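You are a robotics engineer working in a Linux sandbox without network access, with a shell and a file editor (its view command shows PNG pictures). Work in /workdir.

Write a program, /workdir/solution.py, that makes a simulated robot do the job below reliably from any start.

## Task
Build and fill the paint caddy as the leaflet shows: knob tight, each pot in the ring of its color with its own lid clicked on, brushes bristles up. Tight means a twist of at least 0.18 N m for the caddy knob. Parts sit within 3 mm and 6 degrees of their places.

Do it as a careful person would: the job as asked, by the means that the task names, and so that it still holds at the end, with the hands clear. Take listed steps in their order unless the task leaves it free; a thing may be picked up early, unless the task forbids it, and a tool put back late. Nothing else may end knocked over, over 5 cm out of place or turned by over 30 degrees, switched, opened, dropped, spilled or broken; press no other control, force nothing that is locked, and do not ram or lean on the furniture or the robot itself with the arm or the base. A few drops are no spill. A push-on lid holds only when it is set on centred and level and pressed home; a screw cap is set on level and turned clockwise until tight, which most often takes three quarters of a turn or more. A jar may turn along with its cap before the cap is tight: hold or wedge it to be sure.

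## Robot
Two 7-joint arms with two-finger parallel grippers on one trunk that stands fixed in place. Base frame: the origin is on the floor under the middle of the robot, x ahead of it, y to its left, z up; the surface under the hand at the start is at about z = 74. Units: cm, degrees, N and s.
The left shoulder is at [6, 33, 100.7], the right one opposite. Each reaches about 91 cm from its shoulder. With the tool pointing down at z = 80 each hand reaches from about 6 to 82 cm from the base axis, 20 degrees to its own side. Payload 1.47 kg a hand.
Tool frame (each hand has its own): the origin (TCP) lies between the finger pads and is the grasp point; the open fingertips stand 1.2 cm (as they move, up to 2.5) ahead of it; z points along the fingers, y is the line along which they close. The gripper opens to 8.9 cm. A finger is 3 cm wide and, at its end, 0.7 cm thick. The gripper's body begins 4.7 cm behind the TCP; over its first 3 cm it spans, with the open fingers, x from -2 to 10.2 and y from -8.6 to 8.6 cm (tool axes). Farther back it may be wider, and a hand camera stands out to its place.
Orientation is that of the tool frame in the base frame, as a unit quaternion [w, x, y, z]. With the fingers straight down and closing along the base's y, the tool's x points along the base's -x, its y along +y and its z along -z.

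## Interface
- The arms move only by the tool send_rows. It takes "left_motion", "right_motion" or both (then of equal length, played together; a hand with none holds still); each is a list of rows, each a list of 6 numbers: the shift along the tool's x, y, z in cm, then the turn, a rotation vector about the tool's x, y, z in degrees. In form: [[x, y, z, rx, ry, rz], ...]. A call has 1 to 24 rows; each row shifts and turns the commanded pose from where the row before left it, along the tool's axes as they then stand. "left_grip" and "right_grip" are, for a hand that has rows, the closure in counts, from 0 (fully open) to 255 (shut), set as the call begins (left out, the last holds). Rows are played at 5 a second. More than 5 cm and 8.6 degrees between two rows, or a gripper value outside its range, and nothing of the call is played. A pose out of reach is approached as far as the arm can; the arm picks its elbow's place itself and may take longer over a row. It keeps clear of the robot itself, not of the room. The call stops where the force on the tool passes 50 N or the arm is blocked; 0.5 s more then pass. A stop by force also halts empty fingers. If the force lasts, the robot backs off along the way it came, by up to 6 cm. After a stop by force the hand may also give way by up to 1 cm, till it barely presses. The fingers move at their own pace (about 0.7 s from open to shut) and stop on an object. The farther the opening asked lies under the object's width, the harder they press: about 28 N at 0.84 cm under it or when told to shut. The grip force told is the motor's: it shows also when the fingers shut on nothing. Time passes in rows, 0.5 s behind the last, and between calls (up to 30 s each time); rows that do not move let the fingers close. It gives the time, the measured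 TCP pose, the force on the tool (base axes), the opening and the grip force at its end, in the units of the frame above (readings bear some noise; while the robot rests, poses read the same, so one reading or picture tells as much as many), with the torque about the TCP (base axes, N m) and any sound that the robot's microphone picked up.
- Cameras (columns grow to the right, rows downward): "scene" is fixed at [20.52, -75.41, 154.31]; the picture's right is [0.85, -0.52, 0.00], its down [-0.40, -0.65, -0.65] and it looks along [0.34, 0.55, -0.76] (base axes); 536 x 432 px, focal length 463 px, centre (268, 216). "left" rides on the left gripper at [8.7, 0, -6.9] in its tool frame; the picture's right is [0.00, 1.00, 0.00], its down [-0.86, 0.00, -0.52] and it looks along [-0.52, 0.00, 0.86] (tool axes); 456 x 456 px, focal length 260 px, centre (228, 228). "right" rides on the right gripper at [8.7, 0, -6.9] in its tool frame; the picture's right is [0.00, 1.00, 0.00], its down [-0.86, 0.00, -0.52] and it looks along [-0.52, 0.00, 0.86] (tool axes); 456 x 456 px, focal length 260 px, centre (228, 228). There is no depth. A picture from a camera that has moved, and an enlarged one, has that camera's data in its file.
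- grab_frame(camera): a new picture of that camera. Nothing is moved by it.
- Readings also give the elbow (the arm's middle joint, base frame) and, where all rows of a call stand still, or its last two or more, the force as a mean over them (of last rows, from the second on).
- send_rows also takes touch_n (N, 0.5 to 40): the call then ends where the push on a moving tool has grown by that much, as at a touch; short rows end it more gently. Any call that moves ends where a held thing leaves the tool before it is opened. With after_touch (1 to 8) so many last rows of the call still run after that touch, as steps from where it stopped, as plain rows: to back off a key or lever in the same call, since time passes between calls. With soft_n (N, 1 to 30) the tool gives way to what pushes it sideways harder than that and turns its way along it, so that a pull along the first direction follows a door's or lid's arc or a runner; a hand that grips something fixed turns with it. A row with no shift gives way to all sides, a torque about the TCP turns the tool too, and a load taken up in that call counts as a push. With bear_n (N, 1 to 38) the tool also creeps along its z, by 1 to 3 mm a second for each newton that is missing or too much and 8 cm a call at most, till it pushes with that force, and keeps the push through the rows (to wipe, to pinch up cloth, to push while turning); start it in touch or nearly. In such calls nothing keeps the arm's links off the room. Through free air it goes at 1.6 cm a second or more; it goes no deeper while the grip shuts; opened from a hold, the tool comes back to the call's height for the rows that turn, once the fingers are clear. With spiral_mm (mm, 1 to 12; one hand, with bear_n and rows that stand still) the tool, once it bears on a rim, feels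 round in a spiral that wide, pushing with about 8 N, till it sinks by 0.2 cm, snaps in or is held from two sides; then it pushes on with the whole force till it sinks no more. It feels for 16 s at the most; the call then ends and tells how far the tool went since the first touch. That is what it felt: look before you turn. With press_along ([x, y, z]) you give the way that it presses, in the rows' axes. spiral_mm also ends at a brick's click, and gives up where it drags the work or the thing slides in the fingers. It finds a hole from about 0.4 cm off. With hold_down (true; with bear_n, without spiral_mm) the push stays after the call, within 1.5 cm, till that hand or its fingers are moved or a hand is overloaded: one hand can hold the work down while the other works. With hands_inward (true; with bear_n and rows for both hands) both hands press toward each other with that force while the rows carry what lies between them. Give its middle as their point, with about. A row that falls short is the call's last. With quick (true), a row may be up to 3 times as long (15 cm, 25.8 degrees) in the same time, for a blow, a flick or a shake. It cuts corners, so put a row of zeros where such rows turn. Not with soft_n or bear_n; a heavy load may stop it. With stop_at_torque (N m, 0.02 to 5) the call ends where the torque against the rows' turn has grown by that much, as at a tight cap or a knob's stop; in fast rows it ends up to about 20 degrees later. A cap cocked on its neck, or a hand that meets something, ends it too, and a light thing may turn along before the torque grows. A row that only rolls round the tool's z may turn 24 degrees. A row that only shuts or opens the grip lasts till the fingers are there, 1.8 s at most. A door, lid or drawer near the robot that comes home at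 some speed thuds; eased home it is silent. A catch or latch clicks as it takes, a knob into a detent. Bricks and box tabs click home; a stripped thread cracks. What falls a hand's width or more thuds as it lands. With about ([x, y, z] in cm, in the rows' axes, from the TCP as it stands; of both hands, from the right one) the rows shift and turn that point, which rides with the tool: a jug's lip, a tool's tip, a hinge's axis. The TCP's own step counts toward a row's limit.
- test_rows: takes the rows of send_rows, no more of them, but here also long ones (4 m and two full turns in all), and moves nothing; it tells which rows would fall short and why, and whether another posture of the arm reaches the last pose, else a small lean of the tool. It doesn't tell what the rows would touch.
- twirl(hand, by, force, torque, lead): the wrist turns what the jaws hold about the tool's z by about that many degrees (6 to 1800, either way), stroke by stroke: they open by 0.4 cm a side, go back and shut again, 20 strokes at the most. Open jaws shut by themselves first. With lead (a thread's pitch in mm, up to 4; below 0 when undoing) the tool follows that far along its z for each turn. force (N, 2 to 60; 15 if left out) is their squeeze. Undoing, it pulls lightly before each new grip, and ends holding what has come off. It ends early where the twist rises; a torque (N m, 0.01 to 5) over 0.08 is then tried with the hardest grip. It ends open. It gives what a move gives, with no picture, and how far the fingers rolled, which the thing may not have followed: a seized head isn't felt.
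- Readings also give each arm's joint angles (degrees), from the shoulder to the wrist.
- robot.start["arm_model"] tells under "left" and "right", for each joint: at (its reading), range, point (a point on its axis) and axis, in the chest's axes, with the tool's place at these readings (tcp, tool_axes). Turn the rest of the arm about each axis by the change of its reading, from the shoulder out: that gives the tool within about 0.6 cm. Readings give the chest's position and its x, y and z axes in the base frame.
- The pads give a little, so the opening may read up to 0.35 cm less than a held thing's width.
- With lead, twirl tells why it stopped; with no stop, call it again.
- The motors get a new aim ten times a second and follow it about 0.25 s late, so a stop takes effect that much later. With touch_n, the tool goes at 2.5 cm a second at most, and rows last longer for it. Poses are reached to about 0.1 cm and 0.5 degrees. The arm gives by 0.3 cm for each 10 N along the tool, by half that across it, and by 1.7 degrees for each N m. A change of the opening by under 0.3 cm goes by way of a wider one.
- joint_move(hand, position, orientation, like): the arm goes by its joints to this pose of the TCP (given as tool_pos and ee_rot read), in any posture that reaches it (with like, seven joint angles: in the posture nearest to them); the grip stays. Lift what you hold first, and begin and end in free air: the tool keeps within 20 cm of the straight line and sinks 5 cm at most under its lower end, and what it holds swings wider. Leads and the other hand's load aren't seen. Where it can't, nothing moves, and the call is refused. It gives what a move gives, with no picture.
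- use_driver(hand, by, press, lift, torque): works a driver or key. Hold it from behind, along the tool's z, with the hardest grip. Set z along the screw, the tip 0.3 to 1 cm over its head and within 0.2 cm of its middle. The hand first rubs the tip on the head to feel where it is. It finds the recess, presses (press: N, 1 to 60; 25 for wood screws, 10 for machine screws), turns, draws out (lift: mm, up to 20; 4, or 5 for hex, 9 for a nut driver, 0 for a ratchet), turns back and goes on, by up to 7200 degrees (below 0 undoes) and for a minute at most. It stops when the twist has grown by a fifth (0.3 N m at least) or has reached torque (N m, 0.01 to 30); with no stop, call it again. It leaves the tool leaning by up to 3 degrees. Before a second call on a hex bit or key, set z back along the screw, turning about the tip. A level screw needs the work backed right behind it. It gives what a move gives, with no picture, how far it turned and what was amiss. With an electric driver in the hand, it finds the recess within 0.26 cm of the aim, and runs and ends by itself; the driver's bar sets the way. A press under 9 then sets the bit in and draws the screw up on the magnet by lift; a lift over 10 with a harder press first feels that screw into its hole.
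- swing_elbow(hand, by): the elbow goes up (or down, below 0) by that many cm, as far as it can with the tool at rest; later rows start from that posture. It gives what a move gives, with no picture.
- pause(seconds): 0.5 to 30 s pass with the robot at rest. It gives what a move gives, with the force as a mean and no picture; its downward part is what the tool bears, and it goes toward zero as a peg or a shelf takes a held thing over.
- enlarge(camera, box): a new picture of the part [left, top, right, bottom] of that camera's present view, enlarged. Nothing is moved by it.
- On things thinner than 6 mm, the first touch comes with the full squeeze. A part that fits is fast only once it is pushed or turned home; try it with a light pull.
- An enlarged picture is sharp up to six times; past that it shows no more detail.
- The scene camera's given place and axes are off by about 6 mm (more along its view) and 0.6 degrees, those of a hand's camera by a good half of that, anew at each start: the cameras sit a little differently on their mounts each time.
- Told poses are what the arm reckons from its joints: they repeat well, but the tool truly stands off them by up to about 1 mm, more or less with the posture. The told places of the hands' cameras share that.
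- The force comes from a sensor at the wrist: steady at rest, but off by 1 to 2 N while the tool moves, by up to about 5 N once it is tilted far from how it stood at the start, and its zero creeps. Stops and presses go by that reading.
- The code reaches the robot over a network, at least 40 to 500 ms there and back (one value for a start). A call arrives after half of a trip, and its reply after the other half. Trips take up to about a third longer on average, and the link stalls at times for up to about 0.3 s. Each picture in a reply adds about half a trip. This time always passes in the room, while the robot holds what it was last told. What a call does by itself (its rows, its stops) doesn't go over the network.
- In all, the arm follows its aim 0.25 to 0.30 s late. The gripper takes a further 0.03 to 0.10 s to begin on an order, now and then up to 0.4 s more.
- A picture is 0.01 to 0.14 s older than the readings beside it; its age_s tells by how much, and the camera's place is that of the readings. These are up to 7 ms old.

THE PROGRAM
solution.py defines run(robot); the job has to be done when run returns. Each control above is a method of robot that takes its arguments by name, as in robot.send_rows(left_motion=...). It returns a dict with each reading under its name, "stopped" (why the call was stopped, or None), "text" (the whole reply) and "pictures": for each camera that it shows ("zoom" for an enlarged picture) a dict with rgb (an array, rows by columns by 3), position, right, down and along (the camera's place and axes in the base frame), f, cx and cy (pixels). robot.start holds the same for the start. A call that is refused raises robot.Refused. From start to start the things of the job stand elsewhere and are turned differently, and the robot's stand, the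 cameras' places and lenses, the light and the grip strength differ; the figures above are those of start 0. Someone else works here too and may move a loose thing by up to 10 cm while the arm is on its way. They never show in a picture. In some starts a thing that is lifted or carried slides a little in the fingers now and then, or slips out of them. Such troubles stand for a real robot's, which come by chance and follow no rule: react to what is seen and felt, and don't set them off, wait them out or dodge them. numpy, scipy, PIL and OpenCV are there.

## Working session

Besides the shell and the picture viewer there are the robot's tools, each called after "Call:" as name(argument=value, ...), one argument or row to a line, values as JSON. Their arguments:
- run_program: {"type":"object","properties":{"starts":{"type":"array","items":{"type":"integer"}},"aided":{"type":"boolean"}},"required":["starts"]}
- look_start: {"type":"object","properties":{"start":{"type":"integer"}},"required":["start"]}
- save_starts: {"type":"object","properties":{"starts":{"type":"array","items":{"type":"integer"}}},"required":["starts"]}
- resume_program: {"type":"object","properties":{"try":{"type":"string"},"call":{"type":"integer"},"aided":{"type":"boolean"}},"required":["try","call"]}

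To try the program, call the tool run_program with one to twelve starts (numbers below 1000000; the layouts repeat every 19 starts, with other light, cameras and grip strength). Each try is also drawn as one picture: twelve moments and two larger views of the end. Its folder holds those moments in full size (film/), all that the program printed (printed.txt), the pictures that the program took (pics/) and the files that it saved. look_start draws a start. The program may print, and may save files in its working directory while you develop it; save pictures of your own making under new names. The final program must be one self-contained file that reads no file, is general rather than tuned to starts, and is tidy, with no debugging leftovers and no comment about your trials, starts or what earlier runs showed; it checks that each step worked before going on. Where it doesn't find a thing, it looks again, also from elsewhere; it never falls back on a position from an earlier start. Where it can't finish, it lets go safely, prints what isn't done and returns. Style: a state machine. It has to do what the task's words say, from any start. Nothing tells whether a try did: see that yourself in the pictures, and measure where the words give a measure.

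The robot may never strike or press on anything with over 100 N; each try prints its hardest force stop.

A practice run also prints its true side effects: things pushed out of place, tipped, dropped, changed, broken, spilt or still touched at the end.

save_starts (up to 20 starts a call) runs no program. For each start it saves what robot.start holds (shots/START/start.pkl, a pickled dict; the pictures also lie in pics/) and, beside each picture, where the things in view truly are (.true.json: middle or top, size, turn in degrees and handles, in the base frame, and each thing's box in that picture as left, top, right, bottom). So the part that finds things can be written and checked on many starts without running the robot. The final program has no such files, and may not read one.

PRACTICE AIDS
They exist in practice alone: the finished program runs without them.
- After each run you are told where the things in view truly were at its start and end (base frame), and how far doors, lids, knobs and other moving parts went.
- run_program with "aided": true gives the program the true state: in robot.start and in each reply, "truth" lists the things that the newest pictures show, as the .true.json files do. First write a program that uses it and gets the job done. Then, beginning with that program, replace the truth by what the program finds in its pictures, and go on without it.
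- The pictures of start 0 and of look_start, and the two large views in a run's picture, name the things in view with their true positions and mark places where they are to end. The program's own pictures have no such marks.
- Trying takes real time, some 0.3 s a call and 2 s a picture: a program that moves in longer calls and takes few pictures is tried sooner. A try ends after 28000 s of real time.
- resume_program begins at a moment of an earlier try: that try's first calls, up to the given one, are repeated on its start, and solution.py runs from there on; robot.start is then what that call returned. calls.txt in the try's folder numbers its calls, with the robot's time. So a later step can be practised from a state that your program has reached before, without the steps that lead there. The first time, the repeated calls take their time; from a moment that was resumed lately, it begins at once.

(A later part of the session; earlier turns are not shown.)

```bash
cd /workdir && cat src/c_find.py
```

```text
# ------------------------------------------------------------------------------ finding things

BENCH = np.array([[22.0, -72.0], [104.0, 66.0]])        # the part of the table that is searched


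def field_of(view, cell):
    """Corner and size of the grid of table cells that a view can show."""
    rows, columns = view.rgb.shape[:2]
    corners = np.array(list(itertools.product((0, columns), (0, rows))))
    rays = np.column_stack([(corners - view.centre) / view.f, np.ones(4)]) @ view.camera[:3, :3].T
    feet = view.eye[:2] + rays[:, :2] * (view.eye[2] - TABLE) / np.maximum(-rays[:, 2:], 0.5 * np.linalg.norm(rays[:, :2], axis=1, keepdims=True))
    feet = np.vstack([feet, view.eye[:2]])
    low, high = np.clip(feet.min(0), *BENCH), np.clip(feet.max(0), *BENCH)
    return low, tuple(int(n) for n in np.maximum((high - low) / cell, 8))


def peaks(scores, least, distance, count):
    rows, columns = np.nonzero((scores >= least) & (scores == cv2.dilate(scores, np.ones((distance, distance)))))
    order = np.argsort(-scores[rows, columns])[:count]
    return list(zip(rows[order], columns[order]))


def spot(view, shape, count, cell=0.14):
    """Likely poses of a shape that stands on the table, by the circles of its face."""
    corner, size = field_of(view, cell)
    height = TABLE + shape.face
    edges = edge_field(cv2.GaussianBlur(view.plan(view.soft, height, corner, cell, size), (0, 0), 0.7), view.floor)
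    edges *= view.plan(view.free, height, corner, cell, size)[..., None]
    on_face = shape.points[:, 2] == shape.face
    half = int(shape.radius / cell) + 2
    yaws = np.arange(0, shape.period, np.degrees(3 * cell / shape.radius)) if 0 < shape.period < 360 else [0]
    scores = []
    for yaw in yaws:
        cells = np.round(shape.points[on_face] @ rot(Z * yaw).T / cell).astype(int) + half
        kernel = np.zeros((2 * half + 1, 2 * half + 1, 2), np.float32)
        np.add.at(kernel, (cells[:, 1], cells[:, 0]), -doubled(shape.tangents[on_face] @ rot(Z * yaw).T) / on_face.sum())
        scores.append(sum(cv2.filter2D(edges[..., k], -1, kernel[..., k], borderType=cv2.BORDER_CONSTANT) for k in (0, 1)))
    scores = np.array(scores)
    return [standing(*(corner + cell * np.array([column, row])), yaws[scores[:, row, column].argmax()])
            for row, column in peaks(scores.max(0), 0.27, 11, count)]


def circle(z, *radii):
    return np.array([radius * heading(a) + Z * z for radius in radii for a in range(0, 360, 20)])


class Look:
    """The colours on and round a shape that is laid over a picture."""

    def __init__(self, view, shape, frame, others=()):
        self.view, self.frame, self.others = view, frame, [(shape, frame), *others]
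        self.towards = bearing(apply(inverse(frame), view.eye))
        self.ground = view.tint(apply(standing(*frame[:2, 3]), circle(0.1, shape.radius + 1.2)), self.others)

    def at(self, *points, vivid=False):
        return self.view.tint(apply(self.frame, np.vstack(points)), self.others, vivid)

    def flank(self, z0, z1, radius):
        return np.array([radius * heading(self.towards + a) + Z * z for a in (-30, 0, 30) for z in np.linspace(z0, z1, 5)])

    def brightness(self, tint):
        return tint.value / self.ground.value


def pot_colour(look):
    neck = look.at(circle(3.85, 1.6))
    white = neck.saturation < 0.35 and look.brightness(neck) > 1.05
    return look.at(circle(3.85, 0.5, 0.9), look.flank(0.5, 2.5, 1.85), vivid=True).paint if white else None


def lid_colour(look):
    middle, edge = look.at(circle(1.2, 0.4, 0.9)), look.at(circle(1.2, 1.7))
    even = abs(middle.value - edge.value) < 0.25 * edge.value and abs(middle.saturation - edge.saturation) < 0.2
    return look.at(circle(1.2, 0.9, 1.7), look.flank(0.3, 0.8, 2.1), vivid=True).paint if even else None


def spacer_colour(look):
    top, bore = look.at(circle(5.25, 1.0)), look.at(circle(5.25, 0.35))
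    grey = top.saturation < 0.3 and look.brightness(top) > 0.95 and bore.value < 0.55 * top.value
    return "grey" if grey and not look.at(look.flank(1, 4.5, 1.2), vivid=True).near(10, 50, 0.25) else None


def grip_colour(look):
    body = look.at(circle(4.05, 1.1), look.flank(0.6, 3.5, 1.4), vivid=True)
    dark = look.brightness(body) < 1.05 and look.brightness(look.at(circle(4.05, 0.35))) < 0.45
    return "brown" if dark and body.near(0, 50, 0.08) else None


def knob_colour(look):
    beside = look.at(circle(2.45, 1.8))
    bare = beside.paint != "yellow" and look.brightness(beside) < 1.3
    return "gold" if bare and look.at(circle(2.45, 0.5, 1.1), vivid=True).near(45, 13, 0.4) else None


def holder_colour(look):
    rings = look.at(*(circle(0.75, 0.95) + (x, y, 0) for x, y in SOCKETS))
    return "black" if rings.saturation < 0.4 and look.brightness(rings) < 0.85 else None


@dataclass(frozen=True, eq=False)
class Kind:
    """A sort of part. It is gripped across width, between its heights low and high.

    On its way onto the base its underside meets something at the heights in gates. It ends at seat,
    and counts as home when it is seen within slack of that height. Upside down it is gripped across
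    the width and to the depth in under. It has its own colour up to the height painted.
    """
    name: str
    shape: Shape
    colour_of: object
    width: float
    low: float
    high: float
    gates: tuple
    seat: float
    slack: float
    under: tuple = None
    painted: float = np.inf

    @property
    def upturned(self):
        """How it is gripped when it stands on its head, with heights from what is then its underside."""
        width, depth = self.under
        return replace(self, width=width, low=self.shape.height - depth, high=self.shape.height)

    def is_home(self, offset, leeway=1.0):
        """Whether a part with this pose in the frame of its seat sits there."""
        return (np.hypot(*offset[:2, 3]) < 0.2 + self.slack * leeway and abs(offset[2, 3]) < self.slack * leeway
                and tilt_of(offset) < 3 + 2 * leeway)


SPACERS = Kind("spacer", SPACER, spacer_colour, 2.3, 3.9, 5.2, (STUD_TOP, POST_TOP), DECK, 0.35)
HOLDERS = Kind("brush holder", HOLDER, holder_colour, 2.3, 0.9, 1.8, (STUD_TOP, POST_TOP), 7.0, 0.35, (6.15, 0.8))
GRIPS = Kind("carrying grip", GRIP, grip_colour, 2.7, 1.8, 4.0, (STUD_TOP, POST_TOP), 8.8, 0.35)
KNOBS = Kind("knob", KNOB, knob_colour, 3.0, 1.0, 2.4, (STUD_TOP,), 12.9, 0.3, (2.4, 0.85))
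POTS = Kind("pot", POT, pot_colour, 3.6, 1.8, 3.0, (RING_TOP,), DECK, 0.3, (3.6, 1.6), 3.0)
LIDS = Kind("lid", LID, lid_colour, 4.1, 0.3, 1.05, (5.6,), 4.9, 0.2, (4.1, 0.75))
BRUSHES = Kind("brush", BRUSH, None, 1.25, 11.75, 14.2, (7.7, SOCKET_TOP), 1.85, 0.75, None, 11.0)
LOOSE_KINDS = (POTS, LIDS, HOLDERS, GRIPS, SPACERS, KNOBS)              # the least mistakable first


@dataclass
class Sighting:
    kind: Kind
    colour: str
    pose: np.ndarray
    weight: float


def sightings(view, kinds, fixtures):
    """The parts of these kinds that stand loose in the picture, clear of the fixtures."""
    found = []
    for kind in kinds:
        shape = kind.shape
        for frame in spot(view, shape, 3 if shape.period else 14):
            if clearance(frame[None, :3, 3], fixtures, 1) < 0.5 or not kind.colour_of(Look(view, shape, frame, fixtures)):
                continue
            match = refine([view], shape, frame, frame, (0.4, 0.4, 0.2, 0, 0, 3 * bool(shape.period)), fixtures, (3, 2))
            look = Look(view, shape, match.pose, fixtures)
            alone = all(apart(match.pose, s.pose) > 1.0 + s.kind.shape.radius for s in found)
            if match.support > 0.6 and match.seen > 0.5 and look.ground.saturation < 0.33 and alone and kind.colour_of(look):
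                weight = (match.support - 0.5) * match.seen * view.scale(frame[:3, 3])
                found.append(Sighting(kind, kind.colour_of(look), on_table(match.pose), weight))
    return found


def on_table(frame):
    return standing(*frame[:2, 3], yaw_of(frame))


def find_rack(view):
    """The match of the wooden brush rack anywhere in the picture, or None."""
    rim = np.array([(x, y, RACK_TOP) for x in np.linspace(-10.4, 10.4, 9) for y in (-1.5, 1.5)])
    for frame in spot(view, RACK, 3, 0.25):
        match = locate(view, RACK, frame, (0.6, 0.4, 0, 0, 0, 3), (0.5, 0.5, 0.3, 0, 0, 3), frame)
        wood = [view.tint(apply(match.pose, points)).near(32, 14, 0.25) for points in np.split(rim, 3)]
        if match.support > 0.45 and match.seen > 0.7 and all(wood):
            return match
    return None


def ring_agreement(view, frame):
    """The share of the visible ring tops that has the colour that it should have."""
    points = np.vstack([circle(RING_TOP, 2.1) + (x, y, 0) for x, y in RINGS.values()])
    points, hues = apply(frame, points), np.repeat(list(HUES.values()), len(points) // len(RINGS))
    colours = cv2.cvtColor(lookup(view.rgb, view.project(points))[None].astype(np.float32) / 255, cv2.COLOR_RGB2HSV)[0]
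    shown = view.shows(points)
    return (shown & (abs(wrap(colours[:, 0] - hues)) < 16) & (colours[:, 1] > 0.3)).sum() / max(shown.sum(), 60)


def find_base(view, riders=()):
    """The match of the caddy's base anywhere in the picture, or None. riders are the parts on it."""
    for frame in spot(view, BASE, 3, 0.25):
        frame = max((standing(*frame[:2, 3], yaw) for yaw in range(0, 360, 4)), key=lambda f: ring_agreement(view, f))
        others = [(part.shape, frame @ part.place) for part in riders]
        match = locate(view, BASE, frame, (0.6, 0.6, 0, 0, 0, 8), (0.5, 0.5, 0.4, 0.4, 0.4, 3), others=others)
        if match.support > 0.5 and ring_agreement(view, match.pose) > 0.45:
            return match
    return None


def best_of(find, views):
    return max(filter(None, map(find, views)), key=lambda match: match.support * match.seen, default=None)


def find_leaflet(views, base):
    """The leaflet's pose, from its lower and side edges in several pictures."""
    places = np.array(list(itertools.product(np.arange(6, 36, 0.6), np.arange(-24, 24, 0.8), [0]))) + (*base[:2, 3], TABLE)
    yaws = np.arange(-24, 25, 2)
    scores = np.zeros((len(yaws), len(places)))
    for view in views:
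        edges = cv2.GaussianBlur(edge_field(view.soft, 2 * view.floor) * view.free[..., None], (0, 0), 2.0)
        for row, yaw in zip(scores, yaws):
            points, tangents = LEAFLET.points[::2] @ rot(Z * yaw).T, LEAFLET.tangents[::2] @ rot(Z * yaw).T
            points = places[:, None] + points
            row += (lookup(edges, view.project(points)) * doubled(view.normals(points, tangents))).sum((1, 2))
    row, column = np.unravel_index(scores.argmax(), scores.shape)
    return standing(*places[column, :2], yaws[row])


def base_as_seen(view, base):
    """The base's match in the picture of a camera that may sit well off its told place."""
    play = (1, 1, 1, 1, 1, 3)
    matches = [locate(view, BASE, shifted(base, Z * rise), (2, 2, 0, 0, 0, 6), play) for rise in np.arange(-1.5, 2, 0.6)]
    for _ in range(2):
        matches = [refine([view], BASE, match.pose, match.pose, play) for match in matches]
    return max(matches, key=lambda match: match.support)


def mount_error_from(views, base):
    """How far a hand's camera sits off its told place, from its pictures of the base. None if they disagree."""
    matches = [(view, base_as_seen(view, base)) for view in views]
    seen = [(view.told, inverse(view.camera) @ match.pose) for view, match in matches if match.support > 0.55]
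    if len(seen) < max(2, len(views)):
        return None

    def misfit(guess):
        back, error = inverse(standing(*guess[6:])), pose(guess[:3], rot(guess[3:6]))
        rests = [back @ told @ error @ local for told, local in seen]
        return np.concatenate([np.r_[rest[:3, 3] / 0.05, turn_of(rest) / 0.12] for rest in rests]
                              + [guess[:6] / 0.35, [(guess[9] - TABLE) / 0.1]])

    best = least_squares(misfit, np.r_[np.zeros(6), base[:2, 3], yaw_of(base), TABLE])
    return best.x[:6] if best.cost < 60 else None


# ------------------------------------------------------------------- finding a part that fell

# hue, how far from it, saturation from and to, brightness from and to (against the picture's median)
WINDOWS = {**{colour: (hue, 38 if colour == "green" else 18, 0.4, 1, 0.2, 9) for colour, hue in HUES.items()},
           "teal": (190, 18, 0.45, 1, 0.2, 9), "gold": (46, 13, 0.35, 1, 0.2, 9), "brown": (10, 35, 0.1, 1, 0, 1.0),
           "black": (0, 181, 0, 0.4, 0, 0.8), "grey": (0, 181, 0, 0.3, 0.5, 9)}


def colour_map(view, colour):
    """1 where the picture may show a part of this colour, else 0."""
    hue, saturation, value = cv2.split(cv2.cvtColor(view.soft ** 2, cv2.COLOR_RGB2HSV))
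    value = value / np.median(value[view.free > 0])
    middle, within, palest, fullest, darkest, brightest = WINDOWS[colour]
    return ((abs(wrap(hue - middle)) < within) & (saturation >= palest) & (saturation <= fullest)
            & (value >= darkest) & (value <= brightest)).astype(np.float32)


def all_ways_up(shape):
    """Turns that cover every way in which the shape can lie."""
    step = np.degrees(0.9 / shape.size)
    tilts = spread(0, 90, step)
    for tilt in tilts if shape.reversible else np.r_[tilts, 90 + tilts[1:]]:
        for azimuth in spread(0, 360, step / max(np.sin(np.radians(tilt)), 0.01))[1:]:
            for spin in spread(0, shape.period, step)[1:] if shape.period else [0]:
                yield rot(Z * azimuth) @ rot(Y * tilt) @ rot(Z * spin)


def at_rest(shape, frame, eye):
    """The pose on the bare table (upright, on its side or on its head) that looks most like frame from eye."""
    tilt, ray = tilt_of(frame), apply(frame, shape.middle) - eye
    axes = rot(heading(bearing(frame[:3, 2]) + 90) * (90 * round(tilt / 90) - tilt)) @ frame[:3, :3]
    height = TABLE - ((shape.skin - shape.middle) @ axes[2]).min()
    return pose(eye + ray * (height - eye[2]) / ray[2] - axes @ shape.middle, axes)


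class Finder:
    """Finds a part that may lie in any way, within reach of a point, in pictures from several sides."""

    def __init__(self, views, kind, colour, others, around, reach):
        self.views, self.kind, self.shape, self.others = views, kind, kind.shape, others
        self.around, self.reach = np.array([*around[:2], TABLE]), reach
        self.maps = [colour_map(view, colour) for view in views]

    def middles(self, cell=0.4):
        """Points with the part's colour and with edges near by, and whether another thing may prop it there."""
        shape, ticks = self.shape, np.arange(-self.reach, self.reach, cell)
        points = self.around + np.stack(np.meshgrid(ticks, ticks, np.arange(0.55, 11, cell)), -1).reshape(-1, 3)
        votes, scores = np.zeros(len(points)), np.zeros(len(points))
        for view, colours in zip(self.views, self.maps):
            blur = min(shape.radius, 2) * view.scale(self.around)
            edgy = cv2.GaussianBlur(np.linalg.norm(view.edges, axis=2) * colours, (0, 0), 0.6 * blur)
            merit = cv2.GaussianBlur(colours, (0, 0), 0.35 * blur) * np.minimum(edgy / 0.08, 1)
            shown = view.shows(points, self.others)
            votes += shown
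            scores += shown * np.log(lookup(merit, view.project(points)) + 0.02)
        likely = (votes >= 2) & (scores > votes * np.log(0.3))
        points, scores = points[likely], scores[likely] / votes[likely]
        propped = np.any([gaps_to(points, *other) < shape.size for other in self.others], axis=0)
        kept = np.flatnonzero(propped | (points[:, 2] < TABLE + shape.size))
        kept = kept[np.argsort(-scores[kept])[:12000 if shape.size < 3 else 2500]]
        return points[kept], propped[kept]

    def guesses(self):
        """Rough poses that suit the edges, best first."""
        shape, (points, propped), guesses = self.shape, self.middles(), []
        fields = [cv2.GaussianBlur(view.edges * view.free[..., None], (0, 0), 0.17 * view.scale(self.around))
                  for view in self.views]
        for axes in all_ways_up(shape):
            air = points[:, 2] + ((shape.skin - shape.middle) @ axes[2]).min() - TABLE
            places = points[(air > -0.3) & (propped | (air < 0.3))]
            if len(places):
                scores, centre = np.zeros(len(places)), np.median(places, axis=0)
                for view, field in zip(self.views, fields):
                    edge, tangents = shape.outline((view.eye - centre) @ axes + shape.middle)
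                    stride = 1 + len(edge) // 45
                    edge, tangents = (edge[::stride] - shape.middle) @ axes.T, tangents[::stride] @ axes.T
                    found = lookup(field, view.project(places[:, None] + edge))
                    scores += np.einsum("kni,ni->k", found, doubled(view.normals(centre + edge, tangents))) / len(edge)
                guesses += [(scores[k], pose(places[k] - axes @ shape.middle, axes)) for k in np.argsort(-scores)[:3]]
        distinct = []
        for _, frame in sorted(guesses, key=lambda guess: -guess[0]):
            if len(distinct) < 40 and all(np.linalg.norm(frame[:3, 3] - other[:3, 3]) > 0.9 for other in distinct):
                distinct.append(frame)
        return distinct

    def colour_share(self, frame):
        """The share of the part's coloured body that has its colour in the pictures."""
        shape, painted = self.shape, self.kind.painted
        flesh = apply(frame, shape.skin[shape.skin[:, 2] < painted] * (0.8, 0.8, 0.9) + 0.1 * shape.middle)
        others = [(Shape(shape.solids[shape.solids[:, 2] > painted]), frame), *self.others]
        values = np.concatenate([lookup(colours, view.project(flesh))[view.shows(flesh, others)]
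                                 for view, colours in zip(self.views, self.maps)])
        return values.sum() / max(len(values), 30)

    def right_side_out(self, frame):
        """How well a lid's sides agree with the pictures: the open one is darker inside its rim."""
        agreed, weight = 0.01, 0.02
        for view in self.views:
            eye = apply(inverse(frame), view.eye)
            rim, inside = (apply(frame, circle(LID.height * (eye[2] > 0), radius)) for radius in (1.87, 1.5))
            shown = view.shows(rim, self.others) & view.shows(inside, self.others)
            if shown.sum() > 5:
                light = [lookup(view.soft, view.project(ring[shown])).max(1) for ring in (rim, inside)]
                facing = (eye[2] / np.linalg.norm(eye)) ** 2
                agreed += facing * ((np.median(light[0] / light[1]) > 1.08) == (eye[2] < 0))
                weight += facing
        return agreed / weight

    def merit(self, match, doubt=0.0):
        """How much speaks for a match; 0 if it cannot be the part."""
        shape, frame = self.shape, match.pose
        twin = any(other is shape and np.linalg.norm(apply(place, shape.middle) - apply(frame, shape.middle)) < 1
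                   for other, place in self.others)
        if match.support < 0.45 or match.seen < 0.3 or twin or self.colour_share(frame) < 0.35:
            return 0.0
        sides = 0.3 + 0.7 * self.right_side_out(frame) if self.kind is LIDS else 1.0
        return (match.support - doubt - 0.3) * np.sqrt(match.seen * self.colour_share(frame)) * sides

    def fit(self, frame, shift, rise, sway):
        play = shift, shift, rise, sway, sway, 12 * bool(self.shape.period or tilt_of(frame) % 180 > 1)
        return refine(self.views, self.shape, frame, pose(apply(frame, self.shape.middle)), play, self.others, (7, 5, 3, 2, 2))

    def best(self, berths, hunches):
        """The part's likeliest pose, or None. It sits in a berth, rests on the table or leans on something."""
        shape, eye = self.shape, np.mean([view.eye for view in self.views], axis=0)
        hunches = sorted(hunches, key=lambda frame: -support(self.views, shape, frame, self.others).support)[:6]
        free = sorted((self.fit(frame, 0.5, 0.5, 12) for frame in hunches + self.guesses()), key=self.merit, reverse=True)[:8]
        free += [self.fit(match.pose @ shape.flip, 0.5, 0.5, 12) for match in free[:4]]
        options = [(-0.03, self.fit(frame, 0.1, 0.05, 1)) for frame in berths]
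        for match in free:
            skin, resting = apply(match.pose, shape.skin), at_rest(shape, match.pose, eye)
            if clearance(skin, self.others, 1) < 0.6 and skin[:, 2].min() > TABLE - 0.4:
                options.append((0.04, match))
            if clearance(apply(resting, shape.skin), self.others, 1) > -0.4:
                options.append((0.0, self.fit(resting, 0.5, 0.05, 3 * (45 < tilt_of(resting) < 135))))
        doubt, match = max(options, key=lambda option: self.merit(option[1], option[0]))
        return match.pose if self.merit(match, doubt) > 0.13 else None
```

```bash
cd /workdir && cat src/b_vision.py; cat dev/z_debug.py; cat dev/z_inject.py dev/z_menu.py
```

```text
# ------------------------------------------------------------------------------------ pictures

def lookup(image, pixels):
    """The image's values at these pixels (an array of any shape that ends in column, row)."""
    flat = pixels.reshape(-1, 2).astype(np.float32)
    padded = np.zeros((-(-len(flat) // 1024) * 1024, 2), np.float32)
    padded[:len(flat)] = flat
    values = cv2.remap(image, padded.reshape(-1, 1024, 2), None, cv2.INTER_LINEAR)
    return values.reshape(len(padded), -1)[:len(flat)].reshape(pixels.shape[:-1] + image.shape[2:])


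def edge_field(image, floor):
    """Edge directions as doubled-angle vectors, whose length tends to 1 for edges well over floor."""
    gx, gy = (cv2.Sobel(image, cv2.CV_32F, *order, scale=1 / 8) for order in ((1, 0), (0, 1)))
    vectors = np.dstack([(gx * gx - gy * gy).sum(2), (2 * gx * gy).sum(2)])
    strength = np.linalg.norm(vectors, axis=2, keepdims=True)
    return vectors / (strength + np.float32(floor ** 2))


def doubled(normals):
    return np.stack([normals[..., 0] ** 2 - normals[..., 1] ** 2, 2 * normals[..., 0] * normals[..., 1]], -1)


@dataclass
class Tint:
    hue: float
    saturation: float
    value: float

    @classmethod
    def of(cls, rgb):
        hue, saturation, value = colorsys.rgb_to_hsv(*(np.asarray(rgb, float) / 255))
        return cls(hue * 360, saturation, value)

    def near(self, hue, within, least_saturation):
        return abs(wrap(self.hue - hue)) < within and self.saturation > least_saturation

    @property
    def paint(self):
        """The name of the paint that this is, or None."""
        name = min(HUES, key=lambda colour: abs(wrap(self.hue - HUES[colour])))
        return name if self.near(HUES[name], 38 if name == "green" else 22, 0.42 if name == "blue" else 0.3) else None


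class View:
    """A picture from a hand's camera, with the camera's model."""

    def __init__(self, picture, opening, mount_error):
        self.rgb = np.ascontiguousarray(picture["rgb"][..., :3], np.uint8)
        self.f, self.centre = picture["f"], np.array([picture["cx"], picture["cy"]]) - 0.5
        axes = Rotation.from_matrix(np.array([picture[k] for k in ("right", "down", "along")]).T).as_matrix()
        self.told = pose(picture["position"], axes)
        self.tool = self.told @ inverse(CAMERA)
        self.opening = opening
        self.soft = cv2.GaussianBlur(np.sqrt(self.rgb.astype(np.float32) / 255), (0, 0), 1.0)
        grain = np.median(np.linalg.norm(np.diff(self.soft, axis=1), axis=2))
        self.floor = float(np.clip(3 * grain, 0.007, 0.014))
        self.edges = edge_field(self.soft, self.floor)
        self.remount(mount_error)

    def remount(self, error):
        """Takes the camera to sit off its told place by error (shift and turn in its own axes)."""
        self.camera = self.told @ pose(error[:3], rot(error[3:]))
        self.eye = self.camera[:3, 3]
        inside = np.zeros(self.rgb.shape[:2], np.float32)
        inside[2:-2, 2:-2] = 1
        self.inside = self.without(inside, [gripper_blocks(self.opening)[PALM]])
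        self.free = self.without(self.inside, gripper_blocks(self.opening)[:PALM])

    def without(self, mask, blocks):
        mask = mask.copy()
        for block in blocks:
            corners = block.reshape(-1, 3)
            corners = corners + 0.15 * np.sign(corners - corners.mean(0))
            corners[:, 2] = np.maximum(corners[:, 2], -7.5)
            pixels = np.clip(self.project(apply(self.tool, corners)), -2e4, 2e4).astype(np.int32)
            cv2.fillConvexPoly(mask, cv2.convexHull(pixels), 0)
        return mask

    def project(self, points):
        local = (points - self.eye) @ self.camera[:3, :3]
        return self.centre + self.f * local[..., :2] / np.maximum(local[..., 2:], 0.1)

    def scale(self, point):
        """Pixels to the cm at a point."""
        return self.f / max((point - self.eye) @ self.camera[:3, 2], 1.0)

    def normals(self, points, tangents):
        way = self.project(points + 0.01 * tangents) - self.project(points)
        return way[..., ::-1] * (1, -1) / (np.linalg.norm(way, axis=-1, keepdims=True) + 1e-12)

    def shows(self, points, others=()):
        """Which points are in the picture and hidden neither by others nor by the fingers."""
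        pixels, local = self.project(points), apply(inverse(self.tool), points)
        in_front = (abs(local[:, 1]) < self.opening / 2 + 0.15) | (local[:, 0] > 1.5)
        shown = np.where(in_front, lookup(self.inside, pixels), lookup(self.free, pixels)) > 0.99
        for shape, frame in others:
            back = inverse(frame)
            shown &= ~shape.hides(apply(back, points), apply(back, self.eye), 0.0)
        return shown

    def tint(self, points, others=(), vivid=False):
        """The median colour at those points that show, or of the most vivid third of them."""
        points = points[self.shows(points, others)]
        if len(points) < 3:
            return Tint(np.nan, np.nan, np.nan)
        colours = lookup(self.rgb, self.project(points)).astype(float)
        if vivid:
            colours = colours[np.argsort(colours.min(1) / (colours.max(1) + 20))[:len(colours) // 3]]
        return Tint.of(np.median(colours, axis=0))

    def plan(self, image, height, corner, cell, size):
        """The image as it falls on a level plane: rows run along y and columns along x from corner."""
        axes = self.camera[:3, :3]
        plane = axes.T @ np.column_stack([cell * X, cell * Y, (*corner, height) - self.eye])
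        lens = np.array([[self.f, 0, self.centre[0]], [0, self.f, self.centre[1]], [0, 0, 1]])
        return cv2.warpPerspective(image, lens @ plane, size, flags=cv2.INTER_LINEAR | cv2.WARP_INVERSE_MAP)


@dataclass
class Match:
    """A shape laid over pictures: how well the edges agree, what share of them shows and how many points."""
    pose: np.ndarray
    support: float
    seen: float
    count: int


def edges_of(view, shape, frame, others):
    points, tangents = shape.outline(apply(inverse(frame), view.eye))
    points, tangents = apply(frame, points), tangents @ frame[:3, :3].T
    shown = view.shows(points, others)
    return points[shown], tangents[shown], shown.mean()


def moved(frame, pivot, step):
    """The frame after a step (shift, turn) made in the pivot's axes and about its origin."""
    return pivot @ pose(step[:3], rot(step[3:])) @ inverse(pivot) @ frame


def support(views, shape, frame, others=()):
    agreements, shares = [], []
    for view in views:
        points, tangents, seen = edges_of(view, shape, frame, others)
        shares.append(seen)
        if len(points) >= 8:
            pixels, normals = view.project(points), view.normals(points, tangents)
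            near = pixels[:, None] + normals[:, None] * np.array([-0.7, 0, 0.7])[:, None]
            agreements.extend((lookup(view.edges, near) * doubled(normals)[:, None]).sum(2).max(1))
    return Match(frame, float(np.mean(agreements or [0])), float(np.mean(shares)), len(agreements))


def search(view, shape, frame, pivot, spans, others=(), keep=1):
    """The best poses on a grid of steps within spans (shift, turn) from frame, best first."""
    points, tangents, _ = edges_of(view, shape, frame, others)
    if len(points) < 8:
        return [frame]
    stride = 1 + len(points) // 150
    points, tangents = points[::stride], tangents[::stride]
    pixels, normals = view.project(points), view.normals(points, tangents)
    speeds = [np.sqrt(np.mean((view.project(apply(moved(np.eye(4), pivot, 0.01 * unit), points)) - pixels) ** 2) * 2) / 0.01
              for unit in np.eye(6)]
    pitch = 2.5
    while np.prod([2 * np.ceil(s * v / pitch) + 1 for s, v in zip(spans, speeds)]) > 6000:
        pitch *= 1.15
    ticks = [np.linspace(-s, s, 2 * int(np.ceil(s * v / pitch)) + 1) for s, v in zip(spans, speeds)]
    steps = np.stack(np.meshgrid(*ticks, indexing="ij"), -1).reshape(-1, 6)
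    turns = pivot[:3, :3] @ rot(steps[:, 3:])
    places = pivot[:3, 3] + steps[:, :3] @ pivot[:3, :3].T
    tried = apply(inverse(pivot), points) @ turns.transpose(0, 2, 1) + places[:, None]
    edges = cv2.GaussianBlur(view.edges, (0, 0), 0.4 * pitch)
    scores = np.einsum("kni,ni->k", lookup(edges, view.project(tried)), doubled(normals))
    grid = scores.reshape([len(t) for t in ticks])
    peaks = np.flatnonzero(grid == maximum_filter(grid, 3))
    return [moved(frame, pivot, steps[k]) for k in peaks[np.argsort(-scores[peaks])[:keep]]]


def nearest_edges(view, points, tangents, reach, nudges):
    """For each point: the way in pixels to the nearest edge, how sure that is, and how each nudge moves it."""
    pixels, normals = view.project(points), view.normals(points, tangents)
    offsets = np.arange(-reach - 1, reach + 1.1, 0.5)
    profile = lookup(view.soft, pixels[:, None] + normals[:, None] * offsets[:, None])
    slope, offsets = np.linalg.norm(profile[:, 2:] - profile[:, :-2], axis=2), offsets[2:-2]
    before, at, after = slope[:, :-2], slope[:, 1:-1], slope[:, 2:]
    merit = ((at >= before) & (at > after)) * at / (at + 2 * view.floor) * np.exp(-(offsets / reach) ** 2)
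    best = np.arange(len(points)), merit.argmax(1)
    bend = np.minimum(before[best] - 2 * at[best] + after[best], -1e-9)
    gaps = offsets[best[1]] + 0.25 * (before[best] - after[best]) / bend
    trust = (merit[best] > 0) * at[best] ** 2 / (at[best] ** 2 + view.floor ** 2)
    return gaps, trust, np.column_stack([((view.project(apply(nudge, points)) - pixels) * normals).sum(1) for nudge in nudges])


def refine(views, shape, frame, pivot, play, others=(), reaches=(5, 3, 2, 2)):
    """Draws the shape onto the nearest edges; play is how freely it may shift and turn."""
    play = np.asarray(play, float)
    units = np.diag(play)[play > 0]
    amounts, nudges = np.zeros(len(units)), [moved(np.eye(4), pivot, 0.01 * unit) for unit in units]
    for reach in reaches:
        outlines = [(view, *edges_of(view, shape, moved(frame, pivot, amounts @ units), others)[:2]) for view in views]
        found = [nearest_edges(*outline, reach, nudges) for outline in outlines if len(outline[1]) >= 8]
        if not found:
            break
        gaps, trust, pulls = (np.concatenate(column) for column in zip(*found))
        pulls, change = pulls / 0.01, np.zeros(len(units))
        for _ in range(4):
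            weights = trust / (1 + ((gaps - pulls @ change) / (0.3 * reach)) ** 2) / 4
            change = np.linalg.solve(pulls.T @ (pulls * weights[:, None]) + np.eye(len(units)),
                                     pulls.T @ (gaps * weights) - amounts)
        amounts += change
    return support(views, shape, moved(frame, pivot, amounts @ units), others)


def locate(view, shape, frame, spans, play, pivot=None, others=(), keep=3):
    """Searches round frame, refines the likeliest poses and returns the best match."""
    pivot = pose(frame[:3, 3]) if pivot is None else pivot
    matches = [refine([view], shape, start, start @ inverse(frame) @ pivot, play, others)
               for start in search(view, shape, frame, pivot, spans, others, keep)]
    return max(matches, key=lambda match: match.support)


def likeliest(options):
    """The best match from pairs of a doubt and a match."""
    return max(options, key=lambda option: option[1].support - option[0])[1]


# ---- development tail
import pickle as _pk, time as _time, traceback as _tb
np.set_printoptions(precision=2, suppress=True, linewidth=220)
_D = {'t': 0.0, 'f': None, 'pic': 0, 'truth': {}, 'job': None}
def _log(*a):
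    if _D['f'] is None: _D['f'] = open('log.txt', 'w')
    print(f"{_D['t']:6.1f}", *a, file=_D['f'], flush=True)
def _things(r):
    t = r.get('truth') or []
    return t['things'] if isinstance(t, dict) else t
class _Robot:
    def __init__(s, r): s.r = r; s.start = r.start; s.Refused = r.Refused; s.n = 0
    def __getattr__(s, name):
        f = getattr(s.r, name)
        def call(**kw):
            s.n += 1
            if _D['t'] > globals().get('CAP', 3200): raise RuntimeError('time cap')
            try: r = f(**kw)
            except s.r.Refused as e:
                _log(f'   #{s.n}', name, 'REFUSED', e); raise
            _D['t'] = r.get('time_s', _D['t'])
            if name in ('grab_frame', 'enlarge'):
                _D['pic'] = s.n; _D['truth'][s.n] = _things(r); return r
            h = kw.get('hand') or ('left' if 'left_motion' in kw else 'right')
            if h + '_tool_pos' in r:
                extra = [l[:70] for l in r['text'].split('\n') if l.startswith(('heard', 'fingers', 'strokes'))]
                opts = {k: v for k, v in kw.items() if not k.endswith('motion') and k not in ('hand', 'position', 'orientation', 'like')}
                _log(f'   #{s.n}', name[:5], h[0], len(kw.get(h + '_motion', [])), opts or '', 'p', r[h + '_tool_pos'], 'F', r[h + '_wrist_force'], 'M', r[h + '_moment'][2], 'o', r[h + '_opening'], 'ez', r[h + '_elbow'][2], 'J', [round(j) for j in r[h + '_joint angles']], (r['stopped'] or '')[:110], extra or '')
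            return r
        return call
def _truth_of(part):
    for x in _D['truth'].get(_D['pic'], []):
        if part and part.kind.name.split()[-1] in x['name'] and (part.kind not in (POTS, LIDS) or part.colour in x['name']) and 'rack' not in x['name']:
            _log('  truth', {k: v for k, v in x.items() if k not in ('box', 'handles')})
def _wrap_state(name):
    f = getattr(Job, name)
    def g(self):
        _log(name.upper(), self.part or ''); c = _time.process_time()
        out = f(self)
        if name == 'choose' and out in (State.APPROACH, State.RAKE):
            p = self.plan
            _log('  plan', p.part, p.hand.name, 'cost', round(p.cost, 1), 'lean', round(bearing((-p.grasp[2, 2], p.grasp[0, 2]))), 'at', p.start[:3, 3], 'tilt', round(tilt_of(p.start)), 'yaw', round(yaw_of(p.start)), '->', p.place is not None and (round(yaw_of(p.target)), round(tilt_of(p.target))), 'base' if p.final else 'table', 'cpu', round(_time.process_time() - c, 1))
        if name == 'calibrate':
            _log('  mounts', [h.mount_error for h in self.hands], 'parts', [(str(p), None if p.place is None else p.pose[:2, 3].round(1).tolist()) for p in self.bench.parts])
        if name == 'search':
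            p = self.part
            _log('  found', p, None if p.place is None else ('middle', apply(p.pose, Z * p.shape.height / 2), 'axis', p.pose[:3, 2], 'fallen', p.fallen, 'carrier', p.carrier is not None), 'cpu', round(_time.process_time() - c, 1)); _truth_of(p)
        _D.setdefault('states', []).append((self.robot.n, out.name, _snapshot(self)))
        return out
    setattr(Job, name, g)
_F = ('fast', 'fallen', 'last_seen', 'setbacks', 'on_head', 'attempts')
def _snapshot(j):
    b = j.bench; T = [b.base, b.rack, b.leaflet] + b.parts; ix = lambda t: None if t is None else T.index(t)
    p = j.plan
    return dict(things=[(t.place, ix(t.carrier)) for t in T], extra=[{k: getattr(t, k) for k in _F} for t in b.parts], mounts=[h.mount_error for h in j.hands], skews=[h.skew for h in j.hands], hand=j.hands.index(j.hand), part=ix(j.part), holding=j.holding,
                plan=None if p is None else dict(vars(p), part=ix(p.part), hand=j.hands.index(p.hand), carrier=ix(p.carrier)))
def _restore(j, s):
    b = j.bench; T = [b.base, b.rack, b.leaflet] + b.parts; th = lambda i: None if i is None else T[i]
    for t, (pl, c) in zip(T, s['things']): t.place, t.carrier = pl, th(c)
    for t, e in zip(b.parts, s['extra']): vars(t).update(e)
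    for h, m, k in zip(j.hands, s['mounts'], s['skews']): h.mount_error, h.skew, h.calibrated = m, k, True
    j.hand = j.hands[s['hand']]; j.part, j.holding = th(s['part']), s['holding']
    if s['plan']: j.plan = Plan(**dict(s['plan'], part=th(s['plan']['part']), hand=j.hands[s['plan']['hand']], carrier=th(s['plan']['carrier'])))
for _s in State:
    if _s is not State.FINISH: _wrap_state(_s.name.lower())
_names = {id(v): k for k, v in list(globals().items()) if isinstance(v, Shape)}
_locate = locate
def locate(view, shape, frame, spans, play, pivot=None, others=(), keep=3):
    m = _locate(view, shape, frame, spans, play, pivot, others, keep)
    if hasattr(view, 'n') and not _D.get('quiet') and shape is not RACK and _D['job'].bench.leaflet.place is not None:
        d = turn_of(m.pose @ inverse(frame))
        _log(f'      fit {_names.get(id(shape))} pic#{view.n} s{m.support:.2f} v{m.seen:.2f} at', m.pose[:3, 3], 'shift', m.pose[:3, 3] - frame[:3, 3], 'turn', d, 'tilt', round(tilt_of(m.pose), 1))
        _D.setdefault('fits', []).append(dict(n=view.n, shape=_names.get(id(shape)), frame=frame, pose=m.pose, spans=spans, play=play, pivot=pivot, others=[(_names.get(id(s)), f) for s, f in others]))
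    return m
_seat = Job.seat_match
def _seat2(self, view, part):
    _D['quiet'] = True; m = _seat(self, view, part); _D['quiet'] = False; views = [view]
    _log(f'      fit {_names.get(id(part.shape))} pic#{views[0].n} s{m.support:.2f} v{m.seen:.2f} at', (part.pose @ m.pose)[:3, 3], 'shift', m.pose[:3, 3], 'turn', turn_of(m.pose), 'tilt', round(tilt_of(m.pose), 1))
    for v in views: _D.setdefault('fits', []).append(dict(n=v.n, shape=_names.get(id(part.shape)), frame=part.pose, pose=part.pose @ m.pose, others=[(_names.get(id(s)), f) for s, f in self.bench.obstacles(part)]))
    return m
Job.seat_match = _seat2
_lsq = least_squares
def least_squares(*a):
    r = _lsq(*a); _log('      mount cost', round(r.cost, 1), len(r.fun)); return r
_fb = Finder.best
_fi = Finder.__init__
def _fi2(self, views, kind, colour, *a):
    _fi(self, views, kind, colour, *a); self.colour = colour
def _fb2(self, berths, hunches):
    c = _time.process_time(); r = _fb(self, berths, hunches); views = self.views
    _D.setdefault('fallen', []).append(dict(ns=[v.n for v in views], shape=_names[id(self.shape)], colour=self.colour, around=self.around, reach=self.reach, berths=berths, others=[(_names.get(id(s)), f) for s, f in self.others], hunches=hunches, result=r))
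    _log('      fallen', [v.n for v in views], None if r is None else (apply(r, self.shape.middle), round(tilt_of(r)), round(self.merit(support(views, self.shape, r, self.others)), 2)), 'cpu', round(_time.process_time() - c, 1))
    return r
Finder.best, Finder.__init__ = _fb2, _fi2
_look = Hand.look
def _look2(self, points=None, box=None):
    v = _look(self, points, box); v.n = _D['pic']
    _D.setdefault('views', {})[v.n] = dict(hand=self.name, told=v.told, f=v.f, centre=v.centre, opening=v.opening, mount=self.mount_error)
    return v
Hand.look = _look2
_hold = Job.measure_hold
def _hold2(self, first=False):
    g = self.plan.grasp; _D['quiet'] = True; r = _hold(self, first); _D['quiet'] = False; a, b = inverse(g), inverse(self.plan.grasp)
    _log(f'      hold: pic#{_D["pic"]}', _D['opts'], 'origin in tool', b[:3, 3], 'change', b[:3, 3] - a[:3, 3], 'turn', turn_of(b @ inverse(a)), r)
    tool = _D['views'][_D['pic']]['told'] @ inverse(CAMERA)
    _D.setdefault('fits', []).append(dict(n=_D['pic'], shape=_names[id(self.part.shape)], frame=tool @ a, pose=tool @ b, hold=first, others=[(_names.get(id(s)), f) for s, f in self.bench.obstacles()]))
    return r
_likeliest = likeliest
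def likeliest(options):
    _D['opts'] = 's ' + '/'.join(f'{m.support:.2f}' for _, m in options); return _likeliest(options)
Job.measure_hold = _hold2
_setback = Job.setback
def _setback2(self, trouble):
    _log('TROUBLE', trouble, '|', self.hand.reply['text'][-400:].replace('\n', ' | '))
    self.robot.grab_frame(camera='scene'); _log('  scene pic', self.robot.n); _truth_of(self.part)
    return _setback(self, trouble)
Job.setback = _setback2
def run(robot):
    j = _D['job'] = Job(_Robot(robot))
    try:
        if 'MAIN' in globals(): MAIN(j)
        else: j.run()
    except Exception:
        _log(_tb.format_exc()); print(_tb.format_exc()[-900:])
    finally:
        _pk.dump({k: _D.get(k) for k in ('states', 'fits', 'views', 'truth', 'fallen')}, open('log.pkl', 'wb'))

# ---- development tail: drops on purpose
_I = {'skip': set(), 'todo': None, 'rng': None}
_missing = Bench.missing
Bench.missing = lambda self: [p for p in _missing(self) if p not in _I['skip']]
_carry = Job.carry
def _drop(self, tilt, lo=0.0, hi=0.6):
    hand, rng = self.hand, _I['rng']
    goal = self.tool_at(self.plan.gates[0] + 2.5)
    hand.raise_elbow()
    up, over, down = hand.route(hand.tool, goal, hand.opening, self.bench.obstacles(), self.load())
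    over = over + down
    k = min(int(rng.uniform(lo, hi) * len(over)), len(over))
    hand.move(*up, up[-1], *over[:k])
    done = False
    if tilt:
        low = apply(hand.tool, np.vstack([gripper_skin(round(hand.opening, 1)), self.load()]))[:, 2].min()
        for amount in (tilt, 0.85 * tilt, 0.7 * tilt):
            for up_by in (0, 3, 6, 10):
                for axis in (Y, -Y, X, -X):
                    way = [self.at_level(hand.tool @ pose(axes=rot(axis * a)), low + up_by, hand.opening) for a in np.linspace(0, amount, 7)]
                    if not done and all(hand.strain(t) < 6 and hand.body(t, 5)[:, 2].min() > TABLE + 5 and clearance(np.vstack([hand.body(t, 5), apply(t, self.load())]), self.bench.obstacles(), 4) > 3 for t in way[1:]):
                        hand.move(*way); _log('  INJECT tilt', axis * amount, 'at', hand.tool[:3, 3])
                        hand.set_jaws(self.part.kind.width + 3); hand.send([hand.STILL] * 4)
                        _I['at'] = hand.tool; hand.move(*way[::-1]); done = True
    if not done:
        _log('  INJECT moving at', hand.tool[:3, 3])
        hand.send(hand.rows_through(over[k:k + 4] or [hand.tool]) + [hand.STILL] * 2, self.part.kind.width + 0.7)
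    hand.set_jaws(0)
    if done: self.holding = False; self.part.lose(_I['at'])
    raise Trouble('injected drop')
def _carry2(self):
    p = self.part
    if self.plan.final and getattr(p, 'injected', 0) < _I['each'] and not self.retries and self.plan.start is not None:
        for item in _I['todo']:
            if item[0] in p.kind.name and not (item[0] == 'brush' and p.kind is HOLDERS):
                p.injected = getattr(p, 'injected', 0) + 1; _I['todo'].remove(item)
                p.setbacks, p.attempts, self.setbacks = (), 0, 0
                if item[1] is not None: _drop(self, *item[1:])
                break
    return _carry(self)
Job.carry = _carry2
_tighten = Job.tighten
def _tighten2(self):
    _log('TIGHTEN (short)'); self.hand.twirl(1800); self.hand.untwist(); self.holding, self.part.fast = False, True
    return State.RELEASE
def MAIN(j):
    key = tuple(j.robot.start['right_tool_pos']); _I['rng'] = rng = np.random.default_rng(int(abs(sum(key)) * 100) + SEED)
    only, _I['each'], todo = MENU(key, rng); _I['todo'] = list(todo); _log('menu', only, _I['todo'], key)
    _I['skip'] = {p for k, p in enumerate(j.bench.parts) if k not in only}
    if not globals().get('FULL'):
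        Job.tighten = _tighten2; Job.inspect = lambda self: State.FINISH
    finish, j.finish, state = j.finish, lambda: None, State.SURVEY
    for _ in range(8):
        j.run(state)
        p = j.part
        if p is None or not j.bench.missing(): break
        _log('GIVE UP', p, j.faults); print('GIVE UP', p)
        try: j.let_go(); j.rise_to(TABLE + HIGH)
        except Trouble: pass
        _I['skip'] |= {p} | {q for q in j.bench.parts if q.kind is LIDS and p.kind is POTS and q.colour == p.colour} | (set(j.bench.parts[:4]) if p in j.bench.parts[:4] else set())
        j.setbacks, j.holding, state = 0, False, State.CHOOSE
    finish()
SEED = 1
CAP = 1750
MOST_SETBACKS_A_PART = 4
def MENU(key, rng):
    K = [(43.75, -14.87, 99.52), (37.71, -26.84, 108.29), (44.73, -11.87, 103.63), (37.84, -10.11, 109.53)]
    k = int(np.argmin([np.linalg.norm(np.subtract(key, q)) for q in K]))
    return [([4, 6, 8, 10, 12, 14], 3, [('lid', 115)] * 8),
            ([0, 1, 2, 3], 4, [('spacer', 0, 0.8, 1.0), ('holder', 95), ('holder', 0, 0.8, 1.0), ('holder', 0, 0.5, 0.9), ('grip', 0, 0.8, 1.0), ('grip', 0, 0.6, 0.9), ('knob', 0, 0.8, 1.0), ('knob', 0, 0.7, 0.9), ('knob', 0, 0.7, 1.0)]),
            ([0, 1] + list(range(4, 16)), 2, [('lid', 0, 0.55, 0.95)] * 10),
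            (list(range(10)) + [16, 17, 18, 19], 2, [('brush', 0, 0.6, 0.95)] * 8)][k]
```

```bash
cd /workdir && cat dev/brief.sh dev/ev.sh; sed -n 450,490p runs/020_start3/log.txt | cut -c1-250
```

```text
#!/bin/sh
# compact view of a log between two patterns / line numbers
sed 's/ M [-0-9.]* o / o /; s/ez [0-9.]* J \[[^]]*\]//; s/send_ //; s/the force on the tool changed by as much as was asked.*commanded pose now[^[]*/TOUCH /' "$1" | cut -c1-${W:-170}
#!/bin/sh
grep -n "TROUBLE\|INJECT\|  found\|GIVE UP\|  plan .*\(tilt [1-9]\|table\)\|fallen \[.*None\|OFFER\| RAKE\| PRESS\|UNSCREW\|FIND_BASE\|Error" /workdir/runs/$1/log.txt | sed "s/ | .*//; s/'middle', //; s/'axis', //; s/array//g; s/np\.\(True\|False\)_/\1/g; s/ cpu.*//" | cut -c1-${W:-160}
 878.4    #352 swing r 0 {'by': 25} p [52.09, -1.45, 96.23] F [0.4, -0.6, -0.2] M 0.03 o 8.88 ez 126.89 J [12, 19, 26, 96, -9, 67, -96]  
 879.5    #354 swing r 0 {'by': 25} p [52.1, -1.45, 96.23] F [0.4, -0.4, -0.2] M 0.04 o 8.88 ez 126.89 J [12, 19, 26, 96, -9, 67, -96]  
 884.9    #355 send_ r 24 {'right_grip': 0} p [62.87, -4.38, 96.64] F [-0.2, -0.3, -0.3] M 0.05 o 8.88 ez 126.8 J [20, 18, 8, 100, -3, 41, 2]  
 890.4    #357 send_ r 24 {'right_grip': 0} p [58.98, -14.86, 96.22] F [0.3, -0.6, -0.3] M 0.04 o 8.88 ez 126.99 J [28, 18, -10, 95, 3, 68, 100]  
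 890.4       fallen [343, 346, 349, 353, 356, 358] (array([57.95, -6.83, 77.87]), 67, np.float32(0.51)) cpu 4.6
 890.4   found brown carrying grip ('middle', array([57.95, -6.83, 77.87]), 'axis', array([ 0.89, -0.24,  0.4 ]), 'fallen', True, 'carrier', False) cpu 11.3
 890.4   truth {'name': 'carrying grip', 'centre': [57.9, -6.9, 77.8], 'size': [2.7, 2.6, 4.0], 'yaw': 83.0, 'tilt': 66, 'foot_top_z': [75.5, 80.2]}
 890.4 CHOOSE brown carrying grip
 890.4   plan brown carrying grip right cost 10.0 lean 67 at [56.17 -6.36 77.08] tilt 67 yaw -15 -> (-15, 67) table cpu 18.3
 890.4 RAKE brown carrying grip
 919.1    #359 send_ r 24 {'right_grip': 255} p [58.02, -6.95, 88.28] F [0.5, -0.6, 0.1] M 0.03 o 0.0 ez 124.77 J [22, 26, 5, 97, -3, 58, -1]  
 920.5    #360 send_ r 4 {'right_grip': 255} p [58.01, -6.95, 83.79] F [0.2, -0.8, -0.2] M 0.04 o 0.0 ez 123.7 J [22, 29, 5, 99, -4, 51, -1]  
 924.6    #361 send_ r 21 {'touch_n': 3} p [58.08, -6.77, 82.17] F [0.6, -0.5, 0.1] M 0.03 o 0.0 ez 123.1 J [22, 31, 6, 99, -3, 50, -1] stopped in row 18 (right hand): the force on the tool changed by as much as was asked; the commanded pose now  
 929.4    #362 send_ r 21 {'touch_n': 14} p [59.27, 0.06, 81.99] F [0.7, -0.3, -0.4] M 0.04 o 0.0 ez 120.0 J [27, 40, 6, 86, -4, 55, 4]  
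 931.6    #363 send_ r 8  p [59.19, -0.0, 97.46] F [0.4, -0.6, -0.3] M 0.04 o 0.0 ez 122.78 J [27, 32, 7, 72, -3, 76, 4]  
 931.6 CHOOSE brown carrying grip
 931.6 SEARCH brown carrying grip
 937.0    #364 send_ r 24 {'right_grip': 0} p [57.52, 0.46, 97.48] F [0.4, -0.8, -0.2] M 0.04 o 8.88 ez 123.49 J [15, 31, 26, 77, -14, 75, -102]  
 937.8    #365 send_ r 1 {'right_grip': 0} p [57.52, 0.46, 97.48] F [0.1, -0.4, -0.1] M 0.05 o 8.88 ez 123.49 J [15, 31, 26, 77, -14, 75, -102]  
 938.6    #366 swing r 0 {'by': 25} p [57.52, 0.46, 97.48] F [0.2, -0.4, -0.3] M 0.04 o 8.88 ez 123.49 J [15, 31, 26, 77, -14, 75, -102]  
 939.8    #368 swing r 0 {'by': 25} p [57.52, 0.46, 97.48] F [0.4, -0.6, -0.1] M 0.04 o 8.88 ez 123.49 J [15, 31, 26, 77, -14, 75, -102]  
 945.2    #369 send_ r 24 {'right_grip': 0} p [55.68, -0.64, 96.64] F [0.3, -0.5, -0.3] M 0.07 o 8.88 ez 128.5 J [22, 11, 12, 111, -3, 39, 2]  
 946.0    #370 send_ r 1 {'right_grip': 0} p [55.68, -0.65, 96.64] F [0.2, -0.3, -0.5] M 0.06 o 8.88 ez 128.5 J [22, 11, 12, 111, -3, 39, 2]  
 951.7    #372 send_ r 24 {'right_grip': 0} p [57.42, 0.52, 96.17] F [0.2, -0.9, -0.2] M 0.03 o 8.88 ez 123.8 J [35, 29, -2, 78, 1, 72, 109]  
 952.5    #373 send_ r 1 {'right_grip': 0} p [57.42, 0.52, 96.15] F [0.1, -0.7, 0.0] M 0.04 o 8.88 ez 123.8 J [35, 29, -2, 78, 1, 72, 109]  
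 952.5       fallen [367, 371, 374] (array([57.91, -6.83, 77.81]), 112, np.float32(0.47)) cpu 5.8
 963.9    #375 send_ r 24 {'right_grip': 0} p [54.2, -0.69, 96.18] F [0.1, -0.8, 0.0] M 0.04 o 8.88 ez 125.91 J [20, 22, 17, 90, -7, 69, -16]  
 968.1    #376 send_ r 18 {'right_grip': 0} p [52.14, -1.43, 96.12] F [0.0, -0.7, -0.2] M 0.04 o 8.88 ez 126.79 J [9, 19, 29, 96, -10, 67, -96]  
 969.0    #377 swing r 0 {'by': 25} p [52.14, -1.43, 96.13] F [0.0, -0.4, -0.1] M 0.04 o 8.88 ez 126.79 J [9, 19, 29, 96, -10, 67, -96]  
 970.0    #379 swing r 0 {'by': 25} p [52.14, -1.43, 96.13] F [0.1, -0.7, 0.0] M 0.04 o 8.88 ez 126.79 J [9, 19, 29, 96, -10, 67, -96]  
 975.4    #380 send_ r 24 {'right_grip': 0} p [62.77, -4.44, 96.68] F [0.0, -0.2, -0.3] M 0.04 o 8.88 ez 126.8 J [18, 19, 10, 100, -5, 42, 3]  
 980.9    #382 send_ r 24 {'right_grip': 0} p [58.9, -14.74, 96.18] F [0.4, -0.9, 0.0] M 0.05 o 8.88 ez 127.09 J [26, 18, -8, 96, 3, 67, 100]  
 980.9       fallen [367, 371, 374, 378, 381, 383] (array([57.88, -6.83, 77.83]), 112, np.float32(0.48)) cpu 4.6
 980.9   found brown carrying grip ('middle', array([57.88, -6.83, 77.83]), 'axis', array([ 0.9 , -0.23,  0.38]), 'fallen', True, 'carrier', False) cpu 11.4
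 980.9   truth {'name': 'carrying grip', 'centre': [57.8, -6.8, 77.8], 'size': [2.7, 2.6, 4.0], 'yaw': 81.0, 'tilt': 67, 'foot_top_z': [75.6, 80.0]}
 980.9 CHOOSE brown carrying grip
 980.9   plan brown carrying grip right cost 10.1 lean 68 at [56.09 -6.37 77.07] tilt 68 yaw -14 -> (-14, 68) table cpu 17.4
 980.9 RAKE brown carrying grip
1008.7    #384 send_ r 24 {'right_grip': 255} p [57.93, -6.94, 88.29] F [1.0, -0.7, -0.1] M 0.04 o 0.0 ez 124.69 J [18, 26, 10, 96, -5, 58, 0]  
1010.1    #385 send_ r 4 {'right_grip': 255} p [57.98, -6.92, 83.82] F [0.2, -0.4, -0.1] M 0.04 o 0.0 ez 123.6 J [18, 30, 10, 99, -6, 52, 1]  
1013.9    #386 send_ r 21 {'touch_n': 3} p [57.94, -6.87, 82.2] F [0.2, -0.4, 0.4] M 0.03 o 0.0 ez 123.21 J [19, 31, 9, 100, -6, 49, 1] stopped in row 16 (right hand): the force on the tool changed by as much as was asked; the commanded pose now  
```

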